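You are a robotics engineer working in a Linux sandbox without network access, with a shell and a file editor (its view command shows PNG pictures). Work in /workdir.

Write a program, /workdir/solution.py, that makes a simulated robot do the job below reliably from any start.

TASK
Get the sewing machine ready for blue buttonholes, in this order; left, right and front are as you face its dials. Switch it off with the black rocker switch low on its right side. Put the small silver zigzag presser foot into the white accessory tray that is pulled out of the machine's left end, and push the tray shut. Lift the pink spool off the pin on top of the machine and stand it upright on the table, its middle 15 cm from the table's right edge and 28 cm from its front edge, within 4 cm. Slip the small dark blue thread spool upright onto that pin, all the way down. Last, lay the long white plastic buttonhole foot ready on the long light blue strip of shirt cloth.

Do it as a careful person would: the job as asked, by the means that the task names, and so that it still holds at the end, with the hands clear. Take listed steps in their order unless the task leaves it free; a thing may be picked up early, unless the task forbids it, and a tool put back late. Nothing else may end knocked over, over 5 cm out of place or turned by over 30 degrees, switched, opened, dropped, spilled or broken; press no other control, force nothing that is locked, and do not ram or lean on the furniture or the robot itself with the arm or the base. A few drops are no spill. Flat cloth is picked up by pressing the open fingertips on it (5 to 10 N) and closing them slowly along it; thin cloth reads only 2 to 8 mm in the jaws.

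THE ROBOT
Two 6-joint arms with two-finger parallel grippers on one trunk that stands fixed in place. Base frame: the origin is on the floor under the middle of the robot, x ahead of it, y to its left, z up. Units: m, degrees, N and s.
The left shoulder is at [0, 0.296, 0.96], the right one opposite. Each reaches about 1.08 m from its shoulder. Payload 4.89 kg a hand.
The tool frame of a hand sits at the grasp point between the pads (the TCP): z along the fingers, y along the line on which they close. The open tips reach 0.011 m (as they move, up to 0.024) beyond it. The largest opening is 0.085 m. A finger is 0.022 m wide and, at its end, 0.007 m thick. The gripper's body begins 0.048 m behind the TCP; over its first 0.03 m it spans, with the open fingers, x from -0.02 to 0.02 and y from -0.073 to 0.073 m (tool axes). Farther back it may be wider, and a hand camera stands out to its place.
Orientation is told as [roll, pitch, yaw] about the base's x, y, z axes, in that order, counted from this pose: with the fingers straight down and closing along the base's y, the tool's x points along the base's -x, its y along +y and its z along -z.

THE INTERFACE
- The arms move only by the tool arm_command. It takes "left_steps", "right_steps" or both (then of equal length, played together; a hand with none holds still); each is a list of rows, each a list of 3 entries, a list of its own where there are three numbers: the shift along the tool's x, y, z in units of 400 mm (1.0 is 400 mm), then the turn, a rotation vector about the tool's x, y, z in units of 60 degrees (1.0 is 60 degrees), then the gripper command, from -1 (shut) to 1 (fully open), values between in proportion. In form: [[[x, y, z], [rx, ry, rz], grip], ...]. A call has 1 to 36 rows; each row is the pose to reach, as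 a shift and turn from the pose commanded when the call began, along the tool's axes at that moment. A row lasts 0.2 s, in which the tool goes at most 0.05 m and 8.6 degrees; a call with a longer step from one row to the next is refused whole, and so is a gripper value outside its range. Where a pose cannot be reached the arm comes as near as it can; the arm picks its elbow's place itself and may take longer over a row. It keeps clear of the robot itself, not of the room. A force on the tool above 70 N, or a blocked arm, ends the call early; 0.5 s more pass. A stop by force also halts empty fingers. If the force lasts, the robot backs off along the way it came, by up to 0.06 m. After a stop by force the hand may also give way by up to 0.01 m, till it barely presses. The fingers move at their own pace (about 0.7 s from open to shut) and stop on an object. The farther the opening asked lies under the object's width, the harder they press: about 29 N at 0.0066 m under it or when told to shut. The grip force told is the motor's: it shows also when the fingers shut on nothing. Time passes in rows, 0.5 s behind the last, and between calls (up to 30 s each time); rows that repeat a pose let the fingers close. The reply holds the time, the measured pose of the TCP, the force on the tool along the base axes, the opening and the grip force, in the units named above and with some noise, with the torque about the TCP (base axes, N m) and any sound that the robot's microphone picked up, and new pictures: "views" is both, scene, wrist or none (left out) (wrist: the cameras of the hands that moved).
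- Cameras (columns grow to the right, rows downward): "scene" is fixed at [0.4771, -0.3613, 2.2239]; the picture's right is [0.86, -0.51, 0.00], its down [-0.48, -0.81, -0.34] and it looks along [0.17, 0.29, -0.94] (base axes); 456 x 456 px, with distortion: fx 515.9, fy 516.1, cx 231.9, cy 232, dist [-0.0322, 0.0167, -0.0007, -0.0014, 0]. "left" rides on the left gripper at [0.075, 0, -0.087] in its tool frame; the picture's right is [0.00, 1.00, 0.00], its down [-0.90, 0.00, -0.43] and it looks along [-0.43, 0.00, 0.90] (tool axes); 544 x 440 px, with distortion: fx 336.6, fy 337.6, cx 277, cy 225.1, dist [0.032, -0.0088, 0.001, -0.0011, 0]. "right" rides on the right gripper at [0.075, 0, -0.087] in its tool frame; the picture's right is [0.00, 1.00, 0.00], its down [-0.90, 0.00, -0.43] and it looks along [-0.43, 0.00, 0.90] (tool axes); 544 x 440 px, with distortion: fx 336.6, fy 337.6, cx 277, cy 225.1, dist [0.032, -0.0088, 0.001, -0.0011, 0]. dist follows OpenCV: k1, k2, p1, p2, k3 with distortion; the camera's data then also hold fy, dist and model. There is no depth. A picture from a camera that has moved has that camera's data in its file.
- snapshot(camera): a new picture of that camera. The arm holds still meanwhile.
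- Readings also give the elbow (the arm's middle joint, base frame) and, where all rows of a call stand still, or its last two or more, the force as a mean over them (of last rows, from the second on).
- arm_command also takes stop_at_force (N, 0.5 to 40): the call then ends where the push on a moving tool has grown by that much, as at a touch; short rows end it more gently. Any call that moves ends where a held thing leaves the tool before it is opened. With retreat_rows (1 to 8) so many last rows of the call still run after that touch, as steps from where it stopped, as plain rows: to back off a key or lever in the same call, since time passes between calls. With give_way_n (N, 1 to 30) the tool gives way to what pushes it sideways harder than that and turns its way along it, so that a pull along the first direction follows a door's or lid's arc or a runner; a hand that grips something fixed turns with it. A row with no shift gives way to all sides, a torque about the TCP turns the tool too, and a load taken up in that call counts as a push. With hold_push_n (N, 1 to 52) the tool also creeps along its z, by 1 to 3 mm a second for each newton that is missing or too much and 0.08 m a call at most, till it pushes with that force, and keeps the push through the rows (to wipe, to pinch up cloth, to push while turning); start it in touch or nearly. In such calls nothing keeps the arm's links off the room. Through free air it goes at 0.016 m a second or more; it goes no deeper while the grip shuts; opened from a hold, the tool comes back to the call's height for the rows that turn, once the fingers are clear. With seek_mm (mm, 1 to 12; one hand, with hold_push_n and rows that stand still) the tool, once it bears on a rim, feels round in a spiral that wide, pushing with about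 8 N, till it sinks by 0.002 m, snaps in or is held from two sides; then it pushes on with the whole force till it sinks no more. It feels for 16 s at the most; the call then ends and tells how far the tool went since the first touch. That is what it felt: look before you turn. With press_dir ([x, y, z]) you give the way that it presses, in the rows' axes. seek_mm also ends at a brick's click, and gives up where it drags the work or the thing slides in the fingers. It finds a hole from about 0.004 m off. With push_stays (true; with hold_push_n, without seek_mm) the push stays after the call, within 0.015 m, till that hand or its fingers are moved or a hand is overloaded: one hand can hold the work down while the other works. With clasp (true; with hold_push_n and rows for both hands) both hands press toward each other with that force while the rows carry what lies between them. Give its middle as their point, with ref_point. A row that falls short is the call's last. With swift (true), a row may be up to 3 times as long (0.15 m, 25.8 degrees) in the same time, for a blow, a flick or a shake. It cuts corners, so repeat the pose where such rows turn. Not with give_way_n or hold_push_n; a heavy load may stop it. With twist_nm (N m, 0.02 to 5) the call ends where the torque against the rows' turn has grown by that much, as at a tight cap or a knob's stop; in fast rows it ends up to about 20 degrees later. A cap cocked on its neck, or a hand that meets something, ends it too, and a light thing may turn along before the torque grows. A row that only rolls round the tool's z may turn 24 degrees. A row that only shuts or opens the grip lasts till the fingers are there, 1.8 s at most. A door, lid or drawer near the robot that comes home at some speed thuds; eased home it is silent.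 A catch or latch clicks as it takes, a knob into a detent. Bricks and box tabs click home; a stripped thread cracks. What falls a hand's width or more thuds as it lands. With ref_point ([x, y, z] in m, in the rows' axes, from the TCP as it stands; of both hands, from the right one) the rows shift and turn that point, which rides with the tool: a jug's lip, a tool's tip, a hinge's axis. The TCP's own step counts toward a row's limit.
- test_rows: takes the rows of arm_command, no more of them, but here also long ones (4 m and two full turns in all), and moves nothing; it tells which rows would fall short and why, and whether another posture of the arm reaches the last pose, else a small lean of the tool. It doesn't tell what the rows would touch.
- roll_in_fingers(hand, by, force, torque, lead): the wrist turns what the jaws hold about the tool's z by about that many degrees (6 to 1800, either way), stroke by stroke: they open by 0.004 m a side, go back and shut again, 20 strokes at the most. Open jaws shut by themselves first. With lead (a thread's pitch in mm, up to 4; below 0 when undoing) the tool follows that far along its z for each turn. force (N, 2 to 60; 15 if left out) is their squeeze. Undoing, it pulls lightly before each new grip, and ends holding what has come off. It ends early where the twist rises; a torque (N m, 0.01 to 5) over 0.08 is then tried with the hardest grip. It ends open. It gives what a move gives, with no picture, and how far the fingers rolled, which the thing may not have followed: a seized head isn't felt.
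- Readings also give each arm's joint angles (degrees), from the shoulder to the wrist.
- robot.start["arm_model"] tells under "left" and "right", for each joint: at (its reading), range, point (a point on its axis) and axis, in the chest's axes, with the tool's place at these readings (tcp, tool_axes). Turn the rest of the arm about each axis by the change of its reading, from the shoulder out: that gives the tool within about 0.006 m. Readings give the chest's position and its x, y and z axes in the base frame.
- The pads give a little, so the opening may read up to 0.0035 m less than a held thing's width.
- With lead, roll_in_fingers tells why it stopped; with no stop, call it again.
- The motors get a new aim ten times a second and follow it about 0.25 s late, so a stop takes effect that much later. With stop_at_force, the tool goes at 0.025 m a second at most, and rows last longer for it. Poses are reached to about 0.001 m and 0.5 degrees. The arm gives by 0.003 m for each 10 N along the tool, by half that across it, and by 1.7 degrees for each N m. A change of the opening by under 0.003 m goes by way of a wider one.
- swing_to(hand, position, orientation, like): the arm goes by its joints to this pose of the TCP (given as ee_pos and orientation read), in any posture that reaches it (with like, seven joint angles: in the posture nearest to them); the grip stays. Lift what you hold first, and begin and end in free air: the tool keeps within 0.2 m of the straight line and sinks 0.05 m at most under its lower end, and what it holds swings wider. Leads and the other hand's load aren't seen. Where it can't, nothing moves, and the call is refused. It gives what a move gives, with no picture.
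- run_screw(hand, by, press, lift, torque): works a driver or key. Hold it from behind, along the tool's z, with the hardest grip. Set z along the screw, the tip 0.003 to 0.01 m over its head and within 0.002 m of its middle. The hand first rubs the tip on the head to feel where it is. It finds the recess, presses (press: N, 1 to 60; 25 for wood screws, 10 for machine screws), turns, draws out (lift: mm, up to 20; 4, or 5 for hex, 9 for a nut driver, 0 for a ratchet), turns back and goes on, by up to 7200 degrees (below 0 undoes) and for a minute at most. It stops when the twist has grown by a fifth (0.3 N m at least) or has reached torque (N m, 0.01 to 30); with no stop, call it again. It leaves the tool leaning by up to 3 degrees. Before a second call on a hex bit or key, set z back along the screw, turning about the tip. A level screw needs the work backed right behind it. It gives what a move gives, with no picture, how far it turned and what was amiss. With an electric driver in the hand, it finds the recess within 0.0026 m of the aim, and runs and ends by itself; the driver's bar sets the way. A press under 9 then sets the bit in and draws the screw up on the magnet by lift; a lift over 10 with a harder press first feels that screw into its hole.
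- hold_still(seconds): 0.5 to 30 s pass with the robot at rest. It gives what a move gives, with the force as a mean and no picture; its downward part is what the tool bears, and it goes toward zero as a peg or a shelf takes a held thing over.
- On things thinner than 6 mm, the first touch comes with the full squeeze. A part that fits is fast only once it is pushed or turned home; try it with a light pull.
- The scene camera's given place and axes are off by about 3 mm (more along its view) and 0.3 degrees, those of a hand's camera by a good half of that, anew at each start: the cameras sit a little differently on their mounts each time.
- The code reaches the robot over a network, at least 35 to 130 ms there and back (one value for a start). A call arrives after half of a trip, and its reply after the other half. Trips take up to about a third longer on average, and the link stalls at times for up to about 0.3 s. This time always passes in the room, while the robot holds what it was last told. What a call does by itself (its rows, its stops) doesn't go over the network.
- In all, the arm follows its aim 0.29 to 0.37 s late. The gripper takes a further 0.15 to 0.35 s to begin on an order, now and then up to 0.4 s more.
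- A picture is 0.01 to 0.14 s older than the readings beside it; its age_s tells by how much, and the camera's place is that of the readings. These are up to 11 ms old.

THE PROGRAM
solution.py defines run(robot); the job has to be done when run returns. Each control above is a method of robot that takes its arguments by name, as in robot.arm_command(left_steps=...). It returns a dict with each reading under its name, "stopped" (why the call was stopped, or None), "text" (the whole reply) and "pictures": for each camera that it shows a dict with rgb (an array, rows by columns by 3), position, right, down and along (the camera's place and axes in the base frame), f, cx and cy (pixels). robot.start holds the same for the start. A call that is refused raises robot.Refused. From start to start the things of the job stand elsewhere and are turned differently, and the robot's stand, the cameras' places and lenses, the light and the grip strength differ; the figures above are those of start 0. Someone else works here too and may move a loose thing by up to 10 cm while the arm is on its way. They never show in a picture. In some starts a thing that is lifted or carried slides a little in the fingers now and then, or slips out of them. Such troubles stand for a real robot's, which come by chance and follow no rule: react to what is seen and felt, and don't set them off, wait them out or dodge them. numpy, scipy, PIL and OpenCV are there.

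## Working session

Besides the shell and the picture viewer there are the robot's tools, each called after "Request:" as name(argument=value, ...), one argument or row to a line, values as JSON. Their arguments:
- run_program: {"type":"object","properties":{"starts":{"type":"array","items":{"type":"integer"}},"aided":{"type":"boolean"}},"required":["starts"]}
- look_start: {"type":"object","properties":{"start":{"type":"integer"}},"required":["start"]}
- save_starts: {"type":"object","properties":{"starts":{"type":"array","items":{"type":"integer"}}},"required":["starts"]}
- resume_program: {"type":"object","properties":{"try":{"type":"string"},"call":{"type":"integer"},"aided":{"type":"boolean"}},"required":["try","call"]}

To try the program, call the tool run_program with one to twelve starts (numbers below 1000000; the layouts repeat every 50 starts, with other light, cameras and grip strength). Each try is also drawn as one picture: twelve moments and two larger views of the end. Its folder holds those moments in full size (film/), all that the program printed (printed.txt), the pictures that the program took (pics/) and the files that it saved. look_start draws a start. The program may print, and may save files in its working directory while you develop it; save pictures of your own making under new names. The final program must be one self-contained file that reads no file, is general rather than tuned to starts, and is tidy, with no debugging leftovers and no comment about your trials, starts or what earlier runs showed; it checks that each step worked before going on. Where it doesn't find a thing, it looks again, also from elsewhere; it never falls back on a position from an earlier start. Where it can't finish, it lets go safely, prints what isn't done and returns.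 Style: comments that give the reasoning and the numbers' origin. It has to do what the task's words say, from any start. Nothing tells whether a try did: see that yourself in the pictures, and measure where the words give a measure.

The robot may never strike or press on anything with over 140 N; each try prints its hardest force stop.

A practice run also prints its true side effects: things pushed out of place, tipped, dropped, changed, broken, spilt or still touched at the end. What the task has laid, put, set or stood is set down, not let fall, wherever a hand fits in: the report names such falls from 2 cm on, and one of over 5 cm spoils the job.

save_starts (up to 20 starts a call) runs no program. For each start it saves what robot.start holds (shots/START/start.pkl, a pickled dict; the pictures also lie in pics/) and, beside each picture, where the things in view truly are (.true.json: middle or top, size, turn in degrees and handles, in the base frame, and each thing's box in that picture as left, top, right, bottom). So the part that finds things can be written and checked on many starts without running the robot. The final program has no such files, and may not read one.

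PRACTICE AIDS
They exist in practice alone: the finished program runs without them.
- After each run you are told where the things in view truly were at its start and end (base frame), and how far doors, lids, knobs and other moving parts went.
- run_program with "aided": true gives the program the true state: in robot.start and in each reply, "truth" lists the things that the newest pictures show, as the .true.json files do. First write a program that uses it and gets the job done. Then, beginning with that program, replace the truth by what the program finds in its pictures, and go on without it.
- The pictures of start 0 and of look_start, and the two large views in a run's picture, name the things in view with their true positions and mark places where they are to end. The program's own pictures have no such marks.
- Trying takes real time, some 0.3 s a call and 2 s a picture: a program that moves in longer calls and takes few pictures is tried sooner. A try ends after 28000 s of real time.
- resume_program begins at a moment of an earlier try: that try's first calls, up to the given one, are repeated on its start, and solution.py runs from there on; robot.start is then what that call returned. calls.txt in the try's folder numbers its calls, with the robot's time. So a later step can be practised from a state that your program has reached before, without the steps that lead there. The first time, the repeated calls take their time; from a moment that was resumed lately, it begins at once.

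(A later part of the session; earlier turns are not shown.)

Request:
run_program(
  starts=[159,138,142,121,150,110,111,112,113,114,115,116],
)

```text
start 159: the program ran to its end; ended at 578 s after 275 calls; force stops 0; side effects: none; picture: runs/031_start159/film.png
truly, at the start (base frame, m): power switch middle [0.974, -0.249, 0.818], turned to 12.0 degrees (shut -12.0, open 12.0); zigzag presser foot middle [0.772, 0.036, 0.763], turned 87.0 degrees; accessory tray top [0.979, 0.112, 0.782], turned -90.0 degrees; accessory tray middle [0.971, 0.153, 0.812], slid to 0.1 (shut 0.0, open 0.1); thread spool middle [1.02, -0.176, 1.081], turned -59.0 degrees; table right end top [0.835, -0.06, 0.76], turned -90.0 degrees; thread spool middle [0.799, -0.159, 0.787], turned -40.0 degrees; spool pin top [1.02, -0.176, 1.054], turned -90.0 degrees; white buttonhole foot middle [0.772, 0.001, 0.764], turned 90.0 degrees; shirt placket strip middle [0.582, -0.035, 0.761]
truly, at the end (base frame, m): power switch middle [0.974, -0.249, 0.818], turned to -12.0 degrees (shut -12.0, open 12.0); accessory tray middle [0.971, 0.053, 0.812], slid to 0.0 (shut 0.0, open 0.1); thread spool middle [0.772, -0.08, 0.787], turned -59.0 degrees; table right end top [0.835, -0.06, 0.76], turned -90.0 degrees; thread spool middle [1.019, -0.176, 1.081], turned -100.0 degrees; spool pin top [1.02, -0.176, 1.054], turned -90.0 degrees; white buttonhole foot middle [0.581, -0.044, 0.765], turned -4.0 degrees; shirt placket strip middle [0.582, -0.035, 0.761]
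truly, parts that move: power switch turns from -12 (shut) to 12 (open) degrees: 12 at the start, -12 to 12 on the way, -12 at the end; accessory tray slides from 0 (shut) to 100 (open) mm: 100 at the start, -0 to 100 on the way, 0 at the end; winder spindle turns from 0 (shut) to 360 (open) degrees: -0 at the start, -0 to -0 on the way, 0 at the end; bobbin winder slides from 0 (shut) to 10 (open) mm: 0 at the start, 0 to 0 on the way, 0 at the end; stitch dial turns from -100 (shut) to 100 (open) degrees: -60 at the start, -60 to -60 on the way, -60 at the end; thread tension dial turns from -50 (shut) to 50 (open) degrees: -0 at the start, -0 to -0 on the way, -0 at the end; hand wheel turns from 0 (shut) to 360 (open) degrees: 0 at the start, 0 to 0 on the way, 0 at the end; stitch length dial turns from -90 (shut) to 90 (open) degrees: 45 at the start, 45 to 45 on the way, 45 at the end
Trouble: the buttonhole foot slipped out of the fingers.
All steps are done.

start 138: the program ran to its end; ended at 358 s after 176 calls; force stops 0; side effects: none; picture: runs/031_start138/film.png
truly, at the start (base frame, m): power switch middle [0.724, 0.101, 0.818], turned to 12.0 degrees (shut -12.0, open 12.0); zigzag presser foot middle [0.521, 0.4, 0.763], turned 67.0 degrees; accessory tray middle [0.721, 0.504, 0.812], slid to 0.1 (shut 0.0, open 0.1); thread spool middle [0.77, 0.174, 1.081], turned -59.0 degrees; table right end top [0.585, 0.29, 0.76], turned -90.0 degrees; thread spool middle [0.553, 0.197, 0.787], turned 178.0 degrees; spool pin top [0.77, 0.174, 1.054], turned -90.0 degrees; white buttonhole foot middle [0.543, 0.332, 0.764], turned -59.0 degrees; shirt placket strip middle [0.332, 0.315, 0.761]; winder spindle middle [0.726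, 0.144, 1.06], turned to -0.0 degrees (shut 0.0, open 360.0); stitch dial middle [0.681, 0.154, 1.0], turned to -60.0 degrees (shut -100.0, open 100.0); bobbin winder middle [0.726, 0.151, 1.056], slid to 0.0 (shut 0.0, open 0.01)
truly, at the end (base frame, m): power switch middle [0.724, 0.101, 0.818], turned to -12.0 degrees (shut -12.0, open 12.0); accessory tray middle [0.721, 0.404, 0.812], slid to 0.0 (shut 0.0, open 0.1); thread spool middle [0.532, 0.257, 0.787], turned -99.0 degrees; table right end top [0.585, 0.29, 0.76], turned -90.0 degrees; thread spool middle [0.769, 0.174, 1.081], turned 128.0 degrees; spool pin top [0.77, 0.174, 1.054], turned -90.0 degrees; white buttonhole foot middle [0.33, 0.307, 0.765], turned -4.0 degrees; shirt placket strip middle [0.333, 0.316, 0.761]; thread tension dial middle [0.684, 0.313, 1.008], turned to 0.0 degrees (shut -50.0, open 50.0); reverse key middle [0.687, 0.375, 0.972], slid to -0.0 (shut 0.0, open 0.003); start and stop key middle [0.687, 0.375, 0.946], slid to -0.0 (shut 0.0, open 0.003); stitch dial middle [0.681, 0.154, 1.0], turned to -60.0 degrees (shut -100.0, open 100.0); bobbin winder middle [0.726, 0.151, 1.056], slid to 0.0 (shut 0.0, open 0.01); winder spindle middle [0.726, 0.144, 1.06], turned to 0.0 degrees (shut 0.0, open 360.0)
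truly, parts that move: power switch turns from -12 (shut) to 12 (open) degrees: 12 at the start, -12 to 12 on the way, -12 at the end; accessory tray slides from 0 (shut) to 100 (open) mm: 100 at the start, -0 to 100 on the way, 0 at the end; winder spindle turns from 0 (shut) to 360 (open) degrees: -0 at the start, -0 to -0 on the way, 0 at the end; stitch dial turns from -100 (shut) to 100 (open) degrees: -60 at the start, -60 to -60 on the way, -60 at the end; bobbin winder slides from 0 (shut) to 10 (open) mm: 0 at the start, 0 to 0 on the way, 0 at the end; thread tension dial turns from -50 (shut) to 50 (open) degrees: -0 at the start, -0 to -0 on the way, 0 at the end; reverse key slides from 0 (shut) to 3 (open) mm: -0 at the start, -0 to -0 on the way, -0 at the end; start and stop key slides from 0 (shut) to 3 (open) mm: -0 at the start, -0 to -0 on the way, -0 at the end
All steps are done.

start 142: the program ran to its end; ended at 458 s after 212 calls; force stops 0; side effects: none; picture: runs/031_start142/film.png
truly, at the start (base frame, m): power switch middle [0.824, -0.149, 0.818], turned to 12.0 degrees (shut -12.0, open 12.0); zigzag presser foot middle [0.74, 0.124, 0.763], turned 130.0 degrees; accessory tray top [0.829, 0.212, 0.782], turned -90.0 degrees; accessory tray middle [0.821, 0.254, 0.812], slid to 0.1 (shut 0.0, open 0.1); thread spool middle [0.87, -0.076, 1.081], turned -59.0 degrees; table right end top [0.685, 0.04, 0.76], turned -90.0 degrees; thread spool middle [0.565, -0.049, 0.787], turned -112.0 degrees; spool pin top [0.87, -0.076, 1.054], turned -90.0 degrees; white buttonhole foot middle [0.611, 0.082, 0.764], turned 76.0 degrees; shirt placket strip middle [0.432, 0.065, 0.761]
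truly, at the end (base frame, m): power switch middle [0.824, -0.149, 0.818], turned to -12.0 degrees (shut -12.0, open 12.0); accessory tray middle [0.821, 0.154, 0.812], slid to 0.0 (shut 0.0, open 0.1); thread spool middle [0.635, 0.002, 0.787], turned -60.0 degrees; table right end top [0.685, 0.04, 0.76], turned -90.0 degrees; thread spool middle [0.869, -0.076, 1.081], turned 177.0 degrees; spool pin top [0.87, -0.076, 1.054], turned -90.0 degrees; white buttonhole foot middle [0.429, 0.056, 0.765], turned -3.0 degrees; shirt placket strip middle [0.432, 0.065, 0.761]
truly, parts that move: power switch turns from -12 (shut) to 12 (open) degrees: 12 at the start, -12 to 12 on the way, -12 at the end; accessory tray slides from 0 (shut) to 100 (open) mm: 100 at the start, -0 to 100 on the way, 0 at the end; winder spindle turns from 0 (shut) to 360 (open) degrees: -0 at the start, -0 to -0 on the way, -0 at the end; bobbin winder slides from 0 (shut) to 10 (open) mm: 0 at the start, 0 to 0 on the way, 0 at the end; stitch dial turns from -100 (shut) to 100 (open) degrees: -60 at the start, -60 to -60 on the way, -60 at the end; thread tension dial turns from -50 (shut) to 50 (open) degrees: -0 at the start, -0 to -0 on the way, -0 at the end; hand wheel turns from 0 (shut) to 360 (open) degrees: 0 at the start, 0 to 0 on the way, 0 at the end; stitch length dial turns from -90 (shut) to 90 (open) degrees: 45 at the start, 45 to 45 on the way, 45 at the end
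All steps are done.

start 121: the program ran to its end; ended at 356 s after 169 calls; force stops 0; side effects: none; picture: runs/031_start121/film.png
truly, at the start (base frame, m): power switch middle [0.974, -0.049, 0.818], turned to 12.0 degrees (shut -12.0, open 12.0); zigzag presser foot middle [0.687, 0.298, 0.763], turned -144.0 degrees; accessory tray middle [0.971, 0.353, 0.812], slid to 0.1 (shut 0.0, open 0.1); thread spool middle [1.02, 0.024, 1.081], turned -59.0 degrees; table right end top [0.835, 0.14, 0.76], turned -90.0 degrees; thread spool middle [0.678, 0.04, 0.787], turned 4.0 degrees; spool pin top [1.02, 0.024, 1.054], turned -90.0 degrees; white buttonhole foot middle [0.793, 0.204, 0.764], turned 118.0 degrees; shirt placket strip middle [0.582, 0.165, 0.761]
truly, at the end (base frame, m): power switch middle [0.974, -0.049, 0.818], turned to -12.0 degrees (shut -12.0, open 12.0); accessory tray top [0.979, 0.212, 0.782], turned -90.0 degrees; accessory tray middle [0.971, 0.253, 0.812], slid to 0.0 (shut 0.0, open 0.1); thread spool middle [0.784, 0.106, 0.787], turned -69.0 degrees; table right end top [0.835, 0.14, 0.76], turned -90.0 degrees; thread spool middle [1.019, 0.025, 1.081], turned 74.0 degrees; spool pin top [1.02, 0.024, 1.054], turned -90.0 degrees; white buttonhole foot middle [0.586, 0.175, 0.765], turned 176.0 degrees; shirt placket strip middle [0.582, 0.165, 0.761]
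truly, parts that move: power switch turns from -12 (shut) to 12 (open) degrees: 12 at the start, -12 to 12 on the way, -12 at the end; accessory tray slides from 0 (shut) to 100 (open) mm: 100 at the start, -0 to 100 on the way, 0 at the end; winder spindle turns from 0 (shut) to 360 (open) degrees: -0 at the start, -0 to -0 on the way, -0 at the end; bobbin winder slides from 0 (shut) to 10 (open) mm: 0 at the start, 0 to 0 on the way, 0 at the end; stitch dial turns from -100 (shut) to 100 (open) degrees: -60 at the start, -60 to -60 on the way, -60 at the end; thread tension dial turns from -50 (shut) to 50 (open) degrees: -0 at the start, -0 to -0 on the way, -0 at the end; hand wheel turns from 0 (shut) to 360 (open) degrees: 0 at the start, 0 to 0 on the way, -0 at the end; stitch length dial turns from -90 (shut) to 90 (open) degrees: 45 at the start, 45 to 45 on the way, 45 at the end
All steps are done.

start 150: the program ran to its end; ended at 1453 s after 920 calls; force stops 0; side effects: none; picture: runs/031_start150/film.png
truly, at the start (base frame, m): zigzag presser foot middle [0.812, 0.082, 0.763], turned 63.0 degrees; accessory tray top [0.979, 0.112, 0.782], turned -90.0 degrees; accessory tray middle [0.971, 0.153, 0.812], slid to 0.1 (shut 0.0, open 0.1); thread spool middle [1.02, -0.176, 1.081], turned -59.0 degrees; table right end top [0.835, -0.06, 0.76], turned -90.0 degrees; thread spool middle [0.811, -0.159, 0.787], turned 156.0 degrees; spool pin top [1.02, -0.176, 1.054], turned -90.0 degrees; white buttonhole foot middle [0.755, -0.005, 0.764], turned -44.0 degrees; shirt placket strip middle [0.582, -0.035, 0.761]
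truly, at the end (base frame, m): power switch middle [0.974, -0.249, 0.818], turned to -12.0 degrees (shut -12.0, open 12.0); accessory tray middle [0.971, 0.053, 0.812], slid to 0.0 (shut 0.0, open 0.1); thread spool middle [0.782, -0.085, 0.787], turned -60.0 degrees; table right end top [0.835, -0.06, 0.76], turned -90.0 degrees; thread spool middle [1.019, -0.176, 1.081], turned 96.0 degrees; spool pin top [1.02, -0.176, 1.054], turned -90.0 degrees; white buttonhole foot middle [0.755, -0.005, 0.764], turned -44.0 degrees; shirt placket strip middle [0.582, -0.035, 0.761]
truly, parts that move: accessory tray slides from 0 (shut) to 100 (open) mm: 100 at the start, -0 to 100 on the way, 0 at the end; power switch turns from -12 (shut) to 12 (open) degrees: 12 at the start, -12 to 12 on the way, -12 at the end; winder spindle turns from 0 (shut) to 360 (open) degrees: -0 at the start, -0 to -0 on the way, -0 at the end; bobbin winder slides from 0 (shut) to 10 (open) mm: 0 at the start, 0 to 0 on the way, 0 at the end; stitch dial turns from -100 (shut) to 100 (open) degrees: -60 at the start, -60 to -60 on the way, -60 at the end; thread tension dial turns from -50 (shut) to 50 (open) degrees: -0 at the start, -0 to -0 on the way, 0 at the end; hand wheel turns from 0 (shut) to 360 (open) degrees: 0 at the start, 0 to 0 on the way, 0 at the end; stitch length dial turns from -90 (shut) to 90 (open) degrees: 45 at the start, 45 to 45 on the way, 45 at the end
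Trouble: the buttonhole foot is not where it was seen.
Trouble: the buttonhole foot is not where it was seen.
Trouble: the buttonhole foot is not where it was seen.
Trouble: the buttonhole foot is not where it was seen.
Trouble: the buttonhole foot is not where it was seen.
Trouble: the buttonhole foot is not where it was seen.
Trouble: the buttonhole foot is not where it was seen.
Trouble: the buttonhole foot is not where it was seen.
Stopped: the buttonhole foot is not where it was seen. Not done: laying the buttonhole foot on the strip; seeing that the pink spool still stands on its place.

start 110: the program ran to its end; ended at 377 s after 188 calls; force stops 0; side effects: none; picture: runs/031_start110/film.png
truly, at the start (base frame, m): power switch middle [0.724, -0.099, 0.818], turned to 12.0 degrees (shut -12.0, open 12.0); zigzag presser foot middle [0.453, 0.221, 0.763], turned -133.0 degrees; accessory tray top [0.729, 0.262, 0.782], turned -90.0 degrees; accessory tray middle [0.721, 0.304, 0.812], slid to 0.1 (shut 0.0, open 0.1); thread spool middle [0.77, -0.026, 1.081], turned -59.0 degrees; table right end top [0.585, 0.09, 0.76], turned -90.0 degrees; thread spool middle [0.481, 0.031, 0.787], turned 82.0 degrees; spool pin top [0.77, -0.026, 1.054], turned -90.0 degrees; white buttonhole foot middle [0.51, 0.172, 0.764], turned 96.0 degrees; shirt placket strip middle [0.332, 0.115, 0.761]; stitch dial middle [0.681, -0.046, 1.0], turned to -60.0 degrees (shut -100.0, open 100.0); winder spindle middle [0.726, -0.056, 1.06], turned to -0.0 degrees (shut 0.0, open 360.0); bobbin winder middle [0.726, -0.049, 1.056], slid to 0.0 (shut 0.0, open 0.01)
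truly, at the end (base frame, m): power switch middle [0.724, -0.099, 0.818], turned to -12.0 degrees (shut -12.0, open 12.0); accessory tray middle [0.721, 0.204, 0.812], slid to 0.0 (shut 0.0, open 0.1); thread spool middle [0.557, 0.049, 0.787], turned -14.0 degrees; table right end top [0.585, 0.09, 0.76], turned -90.0 degrees; thread spool middle [0.77, -0.027, 1.081], turned 17.0 degrees; spool pin top [0.77, -0.026, 1.054], turned -90.0 degrees; white buttonhole foot middle [0.331, 0.106, 0.765], turned -4.0 degrees; shirt placket strip middle [0.332, 0.115, 0.761]; thread tension dial middle [0.684, 0.113, 1.008], turned to -0.0 degrees (shut -50.0, open 50.0)
truly, parts that move: power switch turns from -12 (shut) to 12 (open) degrees: 12 at the start, -12 to 12 on the way, -12 at the end; accessory tray slides from 0 (shut) to 100 (open) mm: 100 at the start, -0 to 100 on the way, 0 at the end; stitch dial turns from -100 (shut) to 100 (open) degrees: -60 at the start, -60 to -60 on the way, -60 at the end; winder spindle turns from 0 (shut) to 360 (open) degrees: -0 at the start, -0 to -0 on the way, -0 at the end; bobbin winder slides from 0 (shut) to 10 (open) mm: 0 at the start, 0 to 0 on the way, 0 at the end; thread tension dial turns from -50 (shut) to 50 (open) degrees: -0 at the start, -0 to -0 on the way, -0 at the end; reverse key slides from 0 (shut) to 3 (open) mm: -0 at the start, -0 to -0 on the way, -0 at the end; start and stop key slides from 0 (shut) to 3 (open) mm: -0 at the start, -0 to -0 on the way, -0 at the end
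All steps are done.

start 111: the program ran to its end; ended at 357 s after 175 calls; force stops 0; side effects: none; picture: runs/031_start111/film.png
truly, at the start (base frame, m): power switch middle [0.824, -0.199, 0.818], turned to 12.0 degrees (shut -12.0, open 12.0); zigzag presser foot middle [0.618, 0.173, 0.763], turned 39.0 degrees; accessory tray top [0.829, 0.162, 0.782], turned -90.0 degrees; accessory tray middle [0.821, 0.204, 0.812], slid to 0.1 (shut 0.0, open 0.1); thread spool middle [0.87, -0.126, 1.081], turned -59.0 degrees; table right end top [0.685, -0.01, 0.76], turned -90.0 degrees; thread spool middle [0.688, -0.091, 0.787], turned 138.0 degrees; spool pin top [0.87, -0.126, 1.054], turned -90.0 degrees; white buttonhole foot middle [0.631, 0.089, 0.764], turned -91.0 degrees; shirt placket strip middle [0.432, 0.015, 0.761]
truly, at the end (base frame, m): power switch middle [0.824, -0.199, 0.818], turned to -12.0 degrees (shut -12.0, open 12.0); accessory tray middle [0.821, 0.104, 0.812], slid to 0.0 (shut 0.0, open 0.1); thread spool middle [0.627, -0.047, 0.787], turned -64.0 degrees; table right end top [0.685, -0.01, 0.76], turned -90.0 degrees; thread spool middle [0.869, -0.126, 1.081], turned 93.0 degrees; spool pin top [0.87, -0.126, 1.054], turned -90.0 degrees; white buttonhole foot middle [0.435, 0.023, 0.765], turned 176.0 degrees; shirt placket strip middle [0.432, 0.015, 0.761]
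truly, parts that move: power switch turns from -12 (shut) to 12 (open) degrees: 12 at the start, -12 to 12 on the way, -12 at the end; accessory tray slides from 0 (shut) to 100 (open) mm: 100 at the start, -0 to 100 on the way, 0 at the end; winder spindle turns from 0 (shut) to 360 (open) degrees: -0 at the start, -0 to -0 on the way, -0 at the end; stitch dial turns from -100 (shut) to 100 (open) degrees: -60 at the start, -60 to -60 on the way, -60 at the end; bobbin winder slides from 0 (shut) to 10 (open) mm: 0 at the start, 0 to 0 on the way, 0 at the end; thread tension dial turns from -50 (shut) to 50 (open) degrees: -0 at the start, -0 to -0 on the way, -0 at the end; hand wheel turns from 0 (shut) to 360 (open) degrees: 0 at the start, 0 to 0 on the way, 0 at the end; stitch length dial turns from -90 (shut) to 90 (open) degrees: 45 at the start, 45 to 45 on the way, 45 at the end
All steps are done.

start 112: the program ran to its end; ended at 585 s after 288 calls; force stops 0; side effects: none; picture: runs/031_start112/film.png
truly, at the start (base frame, m): power switch middle [0.724, -0.099, 0.818], turned to 12.0 degrees (shut -12.0, open 12.0); zigzag presser foot middle [0.444, 0.246, 0.763], turned -118.0 degrees; accessory tray top [0.729, 0.262, 0.782], turned -90.0 degrees; accessory tray middle [0.721, 0.304, 0.812], slid to 0.1 (shut 0.0, open 0.1); thread spool middle [0.77, -0.026, 1.081], turned -59.0 degrees; table right end top [0.585, 0.09, 0.76], turned -90.0 degrees; thread spool middle [0.464, 0.017, 0.787], turned -137.0 degrees; spool pin top [0.77, -0.026, 1.054], turned -90.0 degrees; white buttonhole foot middle [0.513, 0.151, 0.764], turned -20.0 degrees; shirt placket strip middle [0.332, 0.115, 0.761]; thread tension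 dial middle [0.684, 0.113, 1.008], turned to -0.0 degrees (shut -50.0, open 50.0); reverse key middle [0.687, 0.175, 0.972], slid to -0.0 (shut 0.0, open 0.003); start and stop key middle [0.687, 0.175, 0.946], slid to -0.0 (shut 0.0, open 0.003); winder spindle middle [0.726, -0.056, 1.06], turned to -0.0 degrees (shut 0.0, open 360.0); stitch dial middle [0.681, -0.046, 1.0], turned to -60.0 degrees (shut -100.0, open 100.0); bobbin winder middle [0.726, -0.049, 1.056], slid to 0.0 (shut 0.0, open 0.01)
truly, at the end (base frame, m): power switch middle [0.724, -0.099, 0.818], turned to -12.0 degrees (shut -12.0, open 12.0); accessory tray middle [0.721, 0.204, 0.812], slid to 0.0 (shut 0.0, open 0.1); thread spool middle [0.548, 0.044, 0.787], turned -64.0 degrees; table right end top [0.585, 0.09, 0.76], turned -90.0 degrees; thread spool middle [0.769, -0.026, 1.081], turned 148.0 degrees; white buttonhole foot middle [0.33, 0.108, 0.765], turned -4.0 degrees; shirt placket strip middle [0.332, 0.115, 0.761]; thread tension dial middle [0.684, 0.113, 1.008], turned to -0.0 degrees (shut -50.0, open 50.0)
truly, parts that move: power switch turns from -12 (shut) to 12 (open) degrees: 12 at the start, -12 to 12 on the way, -12 at the end; accessory tray slides from 0 (shut) to 100 (open) mm: 100 at the start, -0 to 100 on the way, 0 at the end; thread tension dial turns from -50 (shut) to 50 (open) degrees: -0 at the start, -0 to -0 on the way, -0 at the end; reverse key slides from 0 (shut) to 3 (open) mm: -0 at the start, -0 to -0 on the way, -0 at the end; start and stop key slides from 0 (shut) to 3 (open) mm: -0 at the start, -0 to -0 on the way, -0 at the end; winder spindle turns from 0 (shut) to 360 (open) degrees: -0 at the start, -0 to -0 on the way, -0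 at the end; stitch dial turns from -100 (shut) to 100 (open) degrees: -60 at the start, -60 to -60 on the way, -60 at the end; bobbin winder slides from 0 (shut) to 10 (open) mm: 0 at the start, 0 to 0 on the way, 0 at the end
Trouble: the fingers missed the zigzag foot.
Trouble: the zigzag foot is not where it was seen.
All steps are done.

start 113: the program ran to its end; ended at 368 s after 178 calls; force stops 0; side effects: none; picture: runs/031_start113/film.png
truly, at the start (base frame, m): power switch middle [0.874, -0.049, 0.818], turned to 12.0 degrees (shut -12.0, open 12.0); zigzag presser foot middle [0.791, 0.327, 0.763], turned 93.0 degrees; accessory tray top [0.879, 0.312, 0.782], turned -90.0 degrees; accessory tray middle [0.871, 0.354, 0.812], slid to 0.1 (shut 0.0, open 0.1); thread spool middle [0.92, 0.024, 1.081], turned -59.0 degrees; table right end top [0.735, 0.14, 0.76], turned -90.0 degrees; thread spool middle [0.674, 0.049, 0.787], turned -1.0 degrees; spool pin top [0.92, 0.024, 1.054], turned -90.0 degrees; white buttonhole foot middle [0.667, 0.197, 0.764], turned 141.0 degrees; shirt placket strip middle [0.482, 0.165, 0.761]
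truly, at the end (base frame, m): power switch middle [0.874, -0.049, 0.818], turned to -12.0 degrees (shut -12.0, open 12.0); accessory tray middle [0.871, 0.254, 0.812], slid to 0.0 (shut 0.0, open 0.1); thread spool middle [0.695, 0.121, 0.787], turned -36.0 degrees; table right end top [0.735, 0.14, 0.76], turned -90.0 degrees; thread spool middle [0.921, 0.025, 1.081], turned -66.0 degrees; spool pin top [0.92, 0.024, 1.054], turned -90.0 degrees; white buttonhole foot middle [0.486, 0.172, 0.765], turned 176.0 degrees; shirt placket strip middle [0.482, 0.165, 0.761]
truly, parts that move: power switch turns from -12 (shut) to 12 (open) degrees: 12 at the start, -12 to 12 on the way, -12 at the end; accessory tray slides from 0 (shut) to 100 (open) mm: 100 at the start, -0 to 100 on the way, 0 at the end; winder spindle turns from 0 (shut) to 360 (open) degrees: -0 at the start, -0 to -0 on the way, 0 at the end; bobbin winder slides from 0 (shut) to 10 (open) mm: 0 at the start, 0 to 0 on the way, 0 at the end; stitch dial turns from -100 (shut) to 100 (open) degrees: -60 at the start, -60 to -60 on the way, -60 at the end; thread tension dial turns from -50 (shut) to 50 (open) degrees: -0 at the start, -0 to -0 on the way, 0 at the end; hand wheel turns from 0 (shut) to 360 (open) degrees: 0 at the start, 0 to 0 on the way, 0 at the end; stitch length dial turns from -90 (shut) to 90 (open) degrees: 45 at the start, 45 to 45 on the way, 45 at the end
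All steps are done.

start 114: the program ran to its end; ended at 380 s after 172 calls; force stops 0; side effects: none; picture: runs/031_start114/film.png
truly, at the start (base frame, m): power switch middle [0.724, -0.099, 0.818], turned to 12.0 degrees (shut -12.0, open 12.0); zigzag presser foot middle [0.558, 0.272, 0.763], turned 92.0 degrees; accessory tray top [0.729, 0.262, 0.782], turned -90.0 degrees; accessory tray middle [0.721, 0.304, 0.812], slid to 0.1 (shut 0.0, open 0.1); thread spool middle [0.77, -0.026, 1.081], turned -59.0 degrees; table right end top [0.585, 0.09, 0.76], turned -90.0 degrees; thread spool middle [0.457, 0.009, 0.787], turned -62.0 degrees; spool pin top [0.77, -0.026, 1.054], turned -90.0 degrees; white buttonhole foot middle [0.611, 0.175, 0.764], turned 94.0 degrees; shirt placket strip middle [0.332, 0.115, 0.761]; reverse key middle [0.687, 0.175, 0.972], slid to -0.0 (shut 0.0, open 0.003); thread tension dial middle [0.684, 0.113, 1.008], turned to -0.0 degrees (shut -50.0, open 50.0); start and stop key middle [0.687, 0.175, 0.946], slid to -0.0 (shut 0.0, open 0.003); winder spindle middle [0.726, -0.056, 1.06], turned to -0.0 degrees (shut 0.0, open 360.0); stitch dial middle [0.681, -0.046, 1.0], turned to -60.0 degrees (shut -100.0, open 100.0); bobbin winder middle [0.726, -0.049, 1.056], slid to 0.0 (shut 0.0, open 0.01)
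truly, at the end (base frame, m): power switch middle [0.724, -0.099, 0.818], turned to -12.0 degrees (shut -12.0, open 12.0); accessory tray middle [0.721, 0.204, 0.812], slid to 0.0 (shut 0.0, open 0.1); thread spool middle [0.534, 0.052, 0.787], turned -54.0 degrees; table right end top [0.585, 0.09, 0.76], turned -90.0 degrees; thread spool middle [0.769, -0.027, 1.081], turned -138.0 degrees; spool pin top [0.77, -0.026, 1.054], turned -90.0 degrees; white buttonhole foot middle [0.33, 0.106, 0.765], turned -4.0 degrees; shirt placket strip middle [0.332, 0.115, 0.761]; start and stop key middle [0.687, 0.175, 0.946], slid to -0.0 (shut 0.0, open 0.003); thread tension dial middle [0.684, 0.113, 1.008], turned to 0.0 degrees (shut -50.0, open 50.0)
truly, parts that move: power switch turns from -12 (shut) to 12 (open) degrees: 12 at the start, -12 to 12 on the way, -12 at the end; accessory tray slides from 0 (shut) to 100 (open) mm: 100 at the start, -0 to 100 on the way, 0 at the end; reverse key slides from 0 (shut) to 3 (open) mm: -0 at the start, -0 to -0 on the way, -0 at the end; thread tension dial turns from -50 (shut) to 50 (open) degrees: -0 at the start, -0 to -0 on the way, 0 at the end; start and stop key slides from 0 (shut) to 3 (open) mm: -0 at the start, -0 to -0 on the way, -0 at the end; winder spindle turns from 0 (shut) to 360 (open) degrees: -0 at the start, -0 to -0 on the way, -0 at the end; stitch dial turns from -100 (shut) to 100 (open) degrees: -60 at the start, -60 to -60 on the way, -60 at the end; bobbin winder slides from 0 (shut) to 10 (open) mm: 0 at the start, 0 to 0 on the way, 0 at the end
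All steps are done.

start 115: the program ran to its end; ended at 1395 s after 932 calls; force stops 0; side effects: none; picture: runs/031_start115/film.png
truly, at the start (base frame, m): power switch middle [0.824, -0.099, 0.818], turned to 12.0 degrees (shut -12.0, open 12.0); zigzag presser foot middle [0.562, 0.251, 0.763], turned 158.0 degrees; accessory tray top [0.829, 0.262, 0.782], turned -90.0 degrees; accessory tray middle [0.821, 0.304, 0.812], slid to 0.1 (shut 0.0, open 0.1); thread spool middle [0.87, -0.026, 1.081], turned -59.0 degrees; table right end top [0.685, 0.09, 0.76], turned -90.0 degrees; thread spool middle [0.643, -0.004, 0.787], turned 142.0 degrees; white buttonhole foot middle [0.595, 0.121, 0.764], turned 121.0 degrees; shirt placket strip middle [0.432, 0.115, 0.761]
truly, at the end (base frame, m): accessory tray top [0.829, 0.162, 0.782], turned -90.0 degrees; accessory tray middle [0.821, 0.204, 0.812], slid to 0.0 (shut 0.0, open 0.1); thread spool middle [0.647, 0.072, 0.787], turned -15.0 degrees; table right end top [0.685, 0.09, 0.76], turned -90.0 degrees; thread spool middle [0.869, -0.026, 1.081], turned 77.0 degrees; white buttonhole foot middle [0.595, 0.121, 0.764], turned 121.0 degrees; shirt placket strip middle [0.432, 0.115, 0.761]
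truly, parts that move: power switch turns from -12 (shut) to 12 (open) degrees: 12 at the start, -12 to 12 on the way, -12 at the end; accessory tray slides from 0 (shut) to 100 (open) mm: 100 at the start, -0 to 100 on the way, 0 at the end; winder spindle turns from 0 (shut) to 360 (open) degrees: -0 at the start, -0 to -0 on the way, 0 at the end; bobbin winder slides from 0 (shut) to 10 (open) mm: 0 at the start, 0 to 0 on the way, 0 at the end; stitch dial turns from -100 (shut) to 100 (open) degrees: -60 at the start, -60 to -60 on the way, -60 at the end; thread tension dial turns from -50 (shut) to 50 (open) degrees: -0 at the start, -0 to -0 on the way, -0 at the end; hand wheel turns from 0 (shut) to 360 (open) degrees: 0 at the start, 0 to 0 on the way, 0 at the end; stitch length dial turns from -90 (shut) to 90 (open) degrees: 45 at the start, 45 to 45 on the way, 45 at the end
Trouble: the buttonhole foot is not where it was seen.
Trouble: the buttonhole foot is not where it was seen.
Trouble: the buttonhole foot is not where it was seen.
Trouble: the buttonhole foot is not where it was seen.
Trouble: the buttonhole foot is not where it was seen.
Trouble: the buttonhole foot is not where it was seen.
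Trouble: the buttonhole foot is not where it was seen.
Trouble: the buttonhole foot is not where it was seen.
Stopped: the buttonhole foot is not where it was seen. Not done: laying the buttonhole foot on the strip; seeing that the pink spool still stands on its place.

start 116: the program ran to its end; ended at 438 s after 217 calls; force stops 0; side effects: none; picture: runs/031_start116/film.png
truly, at the start (base frame, m): power switch middle [0.874, -0.149, 0.818], turned to 12.0 degrees (shut -12.0, open 12.0); zigzag presser foot middle [0.682, 0.153, 0.763], turned 17.0 degrees; accessory tray top [0.879, 0.212, 0.782], turned -90.0 degrees; accessory tray middle [0.871, 0.254, 0.812], slid to 0.1 (shut 0.0, open 0.1); thread spool middle [0.92, -0.076, 1.081], turned -59.0 degrees; table right end top [0.735, 0.04, 0.76], turned -90.0 degrees; thread spool middle [0.623, -0.027, 0.787], turned -65.0 degrees; white buttonhole foot middle [0.657, 0.102, 0.764], turned -90.0 degrees; shirt placket strip middle [0.482, 0.065, 0.761]
truly, at the end (base frame, m): power switch middle [0.874, -0.149, 0.818], turned to -12.0 degrees (shut -12.0, open 12.0); accessory tray middle [0.871, 0.154, 0.812], slid to 0.0 (shut 0.0, open 0.1); thread spool middle [0.698, 0.01, 0.787], turned -60.0 degrees; table right end top [0.735, 0.04, 0.76], turned -90.0 degrees; thread spool middle [0.92, -0.076, 1.081], turned -131.0 degrees; white buttonhole foot middle [0.487, 0.071, 0.765], turned 176.0 degrees; shirt placket strip middle [0.482, 0.065, 0.761]
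truly, parts that move: power switch turns from -12 (shut) to 12 (open) degrees: 12 at the start, -12 to 12 on the way, -12 at the end; accessory tray slides from 0 (shut) to 100 (open) mm: 100 at the start, -0 to 100 on the way, 0 at the end; winder spindle turns from 0 (shut) to 360 (open) degrees: -0 at the start, -0 to -0 on the way, -0 at the end; bobbin winder slides from 0 (shut) to 10 (open) mm: 0 at the start, 0 to 0 on the way, 0 at the end; stitch dial turns from -100 (shut) to 100 (open) degrees: -60 at the start, -60 to -60 on the way, -60 at the end; thread tension dial turns from -50 (shut) to 50 (open) degrees: -0 at the start, -0 to -0 on the way, -0 at the end; hand wheel turns from 0 (shut) to 360 (open) degrees: 0 at the start, 0 to 0 on the way, 0 at the end; stitch length dial turns from -90 (shut) to 90 (open) degrees: 45 at the start, 45 to 45 on the way, 45 at the end
Trouble: the fingers missed the zigzag foot.
Trouble: the zigzag foot slipped out of the fingers.
All steps are done.
```

```bash
cd /workdir; for d in runs/031_start150 runs/031_start115; do echo == $d; sed 's/  */ /g' $d/spy.txt | grep -n "lay_buttonhole" | head -1; n=$(grep -n "lay_buttonhole" $d/spy.txt | head -1 | cut -d: -f1); sed -n "$((n-2)),$((n+22))p" $d/spy.txt | sed 's/  */ /g' | cut -c1-230; done
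```

```text
== runs/031_start150
142: 144 snapshot right lay_buttonhole_foot/find
 141 snapshot right mount_blue_spool/spool_on_pin
 143 303.9 r 16 [0.597, -0.058, 1.0728] [-0.1, 20.0, -59.9] F [-1.0, -0.1, 0.4] w 0.0851 find
 144 snapshot right lay_buttonhole_foot/find
 = note butt [ 0.7554 -0.0065] -135 | clot [ 0.5833 -0.0347] 86 | pink - 1.3s
 146 309.1 r 8 [0.7542, -0.0378, 0.9516] [0.0, 20.0, -89.6] F [-1.2, 1.3, 0.2] w 0.0851 find
 147 snapshot right lay_buttonhole_foot/take_foot/find
 = note butt [ 0.7564 -0.0055] -135 | clot - | pink [ 0.7816 -0.0851] 0 1.0s
 149 313.8 r 10 [0.7472, -0.0135, 0.8537] [0.2, 0.0, -134.7] F [0.5, 0.2, -0.4] w 0.0851 take_foot
 150 snapshot right lay_buttonhole_foot/take_foot
 = note butt - | clot - | pink - 1.9s
 152 318.9 r 5 [0.7272, -0.0332, 0.9595] [0.0, 9.9, -135.0] F [0.1, 1.4, 0.3] w 0.0851 find
 153 snapshot right lay_buttonhole_foot/take_foot/find
 = note butt [ 0.7564 -0.0065] -135 | clot - | pink [ 0.7817 -0.0848] 0 1.0s
 155 322.6 r 5 [0.748, -0.0156, 0.8522] [0.0, 0.3, -135.0] F [0.4, 0.9, 0.1] w 0.0851 take_foot
 156 snapshot right lay_buttonhole_foot/take_foot
 = note butt - | clot - | pink - 1.6s
 158 327.1 r 5 [0.73, -0.0324, 0.9592] [0.1, 9.8, -135.0] F [0.6, 1.2, -0.4] w 0.0851 find
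 159 snapshot right lay_buttonhole_foot/take_foot/find
 = note butt [ 0.7564 -0.0065] -134 | clot - | pink [ 0.7819 -0.0851] 0 1.3s
 161 331.1 r 5 [0.7504, -0.0141, 0.854] [-0.3, 0.0, -133.8] F [0.2, 0.3, 0.3] w 0.0851 take_foot
 162 snapshot right lay_buttonhole_foot/take_foot
 = note butt - | clot - | pink - 1.7s
 164 336.2 r 5 [0.7292, -0.0334, 0.9612] [-0.1, 9.9, -134.8] F [0.6, -1.1, 0.2] w 0.0851 find
 165 snapshot right lay_buttonhole_foot/take_foot/find
 = note butt [ 0.7564 -0.0055] -135 | clot - | pink [ 0.782 -0.0848] 0 1.2s
== runs/031_start115
136: 138 269.7 r 24 [0.4184, -0.409, 1.2179] [0.3, -0.2, 0.2] F [1.1, 0.1, 0.0] w 0.0855 lay_buttonhole_foot
 135 263.1 r 2 [0.8471, -0.0485, 1.1743] [-0.3, 51.9, -135.4] F [0.1, 0.6, 0.5] w 0.0855 spool_on_pin
 136 snapshot right mount_blue_spool/spool_on_pin
 138 269.7 r 24 [0.4184, -0.409, 1.2179] [0.3, -0.2, 0.2] F [1.1, 0.1, 0.0] w 0.0855 lay_buttonhole_foot
 140 273.7 l 11 [0.4541, 0.1287, 1.0709] [0.1, 20.0, 30.0] F [0.5, -0.1, 0.8] w 0.0852 find
 141 snapshot left lay_buttonhole_foot/find
 = note butt [0.5915 0.1219] 32 | clot [0.4317 0.1139] 86 | pink - 1.2s
 143 278.5 l 7 [0.6125, 0.1422, 0.9522] [0.0, 20.2, 45.0] F [0.3, 0.0, -0.3] w 0.0852 find
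 144 snapshot left lay_buttonhole_foot/take_foot/find
 = note butt [0.5935 0.1209] 31 | clot - | pink [0.6463 0.0714] 0 1.1s
 146 282.3 l 6 [0.6274, 0.1412, 0.8531] [-0.2, -0.1, 31.3] F [0.5, -0.7, 0.4] w 0.0852 take_foot
 147 snapshot left lay_buttonhole_foot/take_foot
 = note butt - | clot - | pink [0.6464 0.0716] 0 1.5s
 149 286.9 l 6 [0.6145, 0.1423, 0.9523] [0.0, 19.7, 44.9] F [-0.7, -0.2, 0.2] w 0.0852 find
 150 snapshot left lay_buttonhole_foot/take_foot/find
 = note butt [0.5935 0.1209] 31 | clot - | pink [0.6457 0.0708] 0 1.2s
 152 290.9 l 6 [0.6273, 0.1414, 0.853] [0.1, 0.2, 30.9] F [0.5, -0.1, 0.0] w 0.0852 take_foot
 153 snapshot left lay_buttonhole_foot/take_foot
 = note butt - | clot - | pink [0.646 0.0715] 0 1.3s
 155 295.2 l 6 [0.6142, 0.1419, 0.9516] [-0.1, 20.1, 45.1] F [-0.2, 0.1, -0.2] w 0.0852 find
 156 snapshot left lay_buttonhole_foot/take_foot/find
 = note butt [0.5935 0.1209] 31 | clot - | pink [0.6456 0.0711] 0 1.2s
 158 299.2 l 6 [0.627, 0.1427, 0.8531] [-0.2, 0.2, 31.3] F [0.9, 0.1, 1.1] w 0.0852 take_foot
 159 snapshot left lay_buttonhole_foot/take_foot
 = note butt - | clot - | pink [0.646 0.0713] 0 1.4s
 161 304.0 l 6 [0.6142, 0.1415, 0.9514] [0.2, 19.9, 45.0] F [-0.2, 0.3, 0.2] w 0.0852 find
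```

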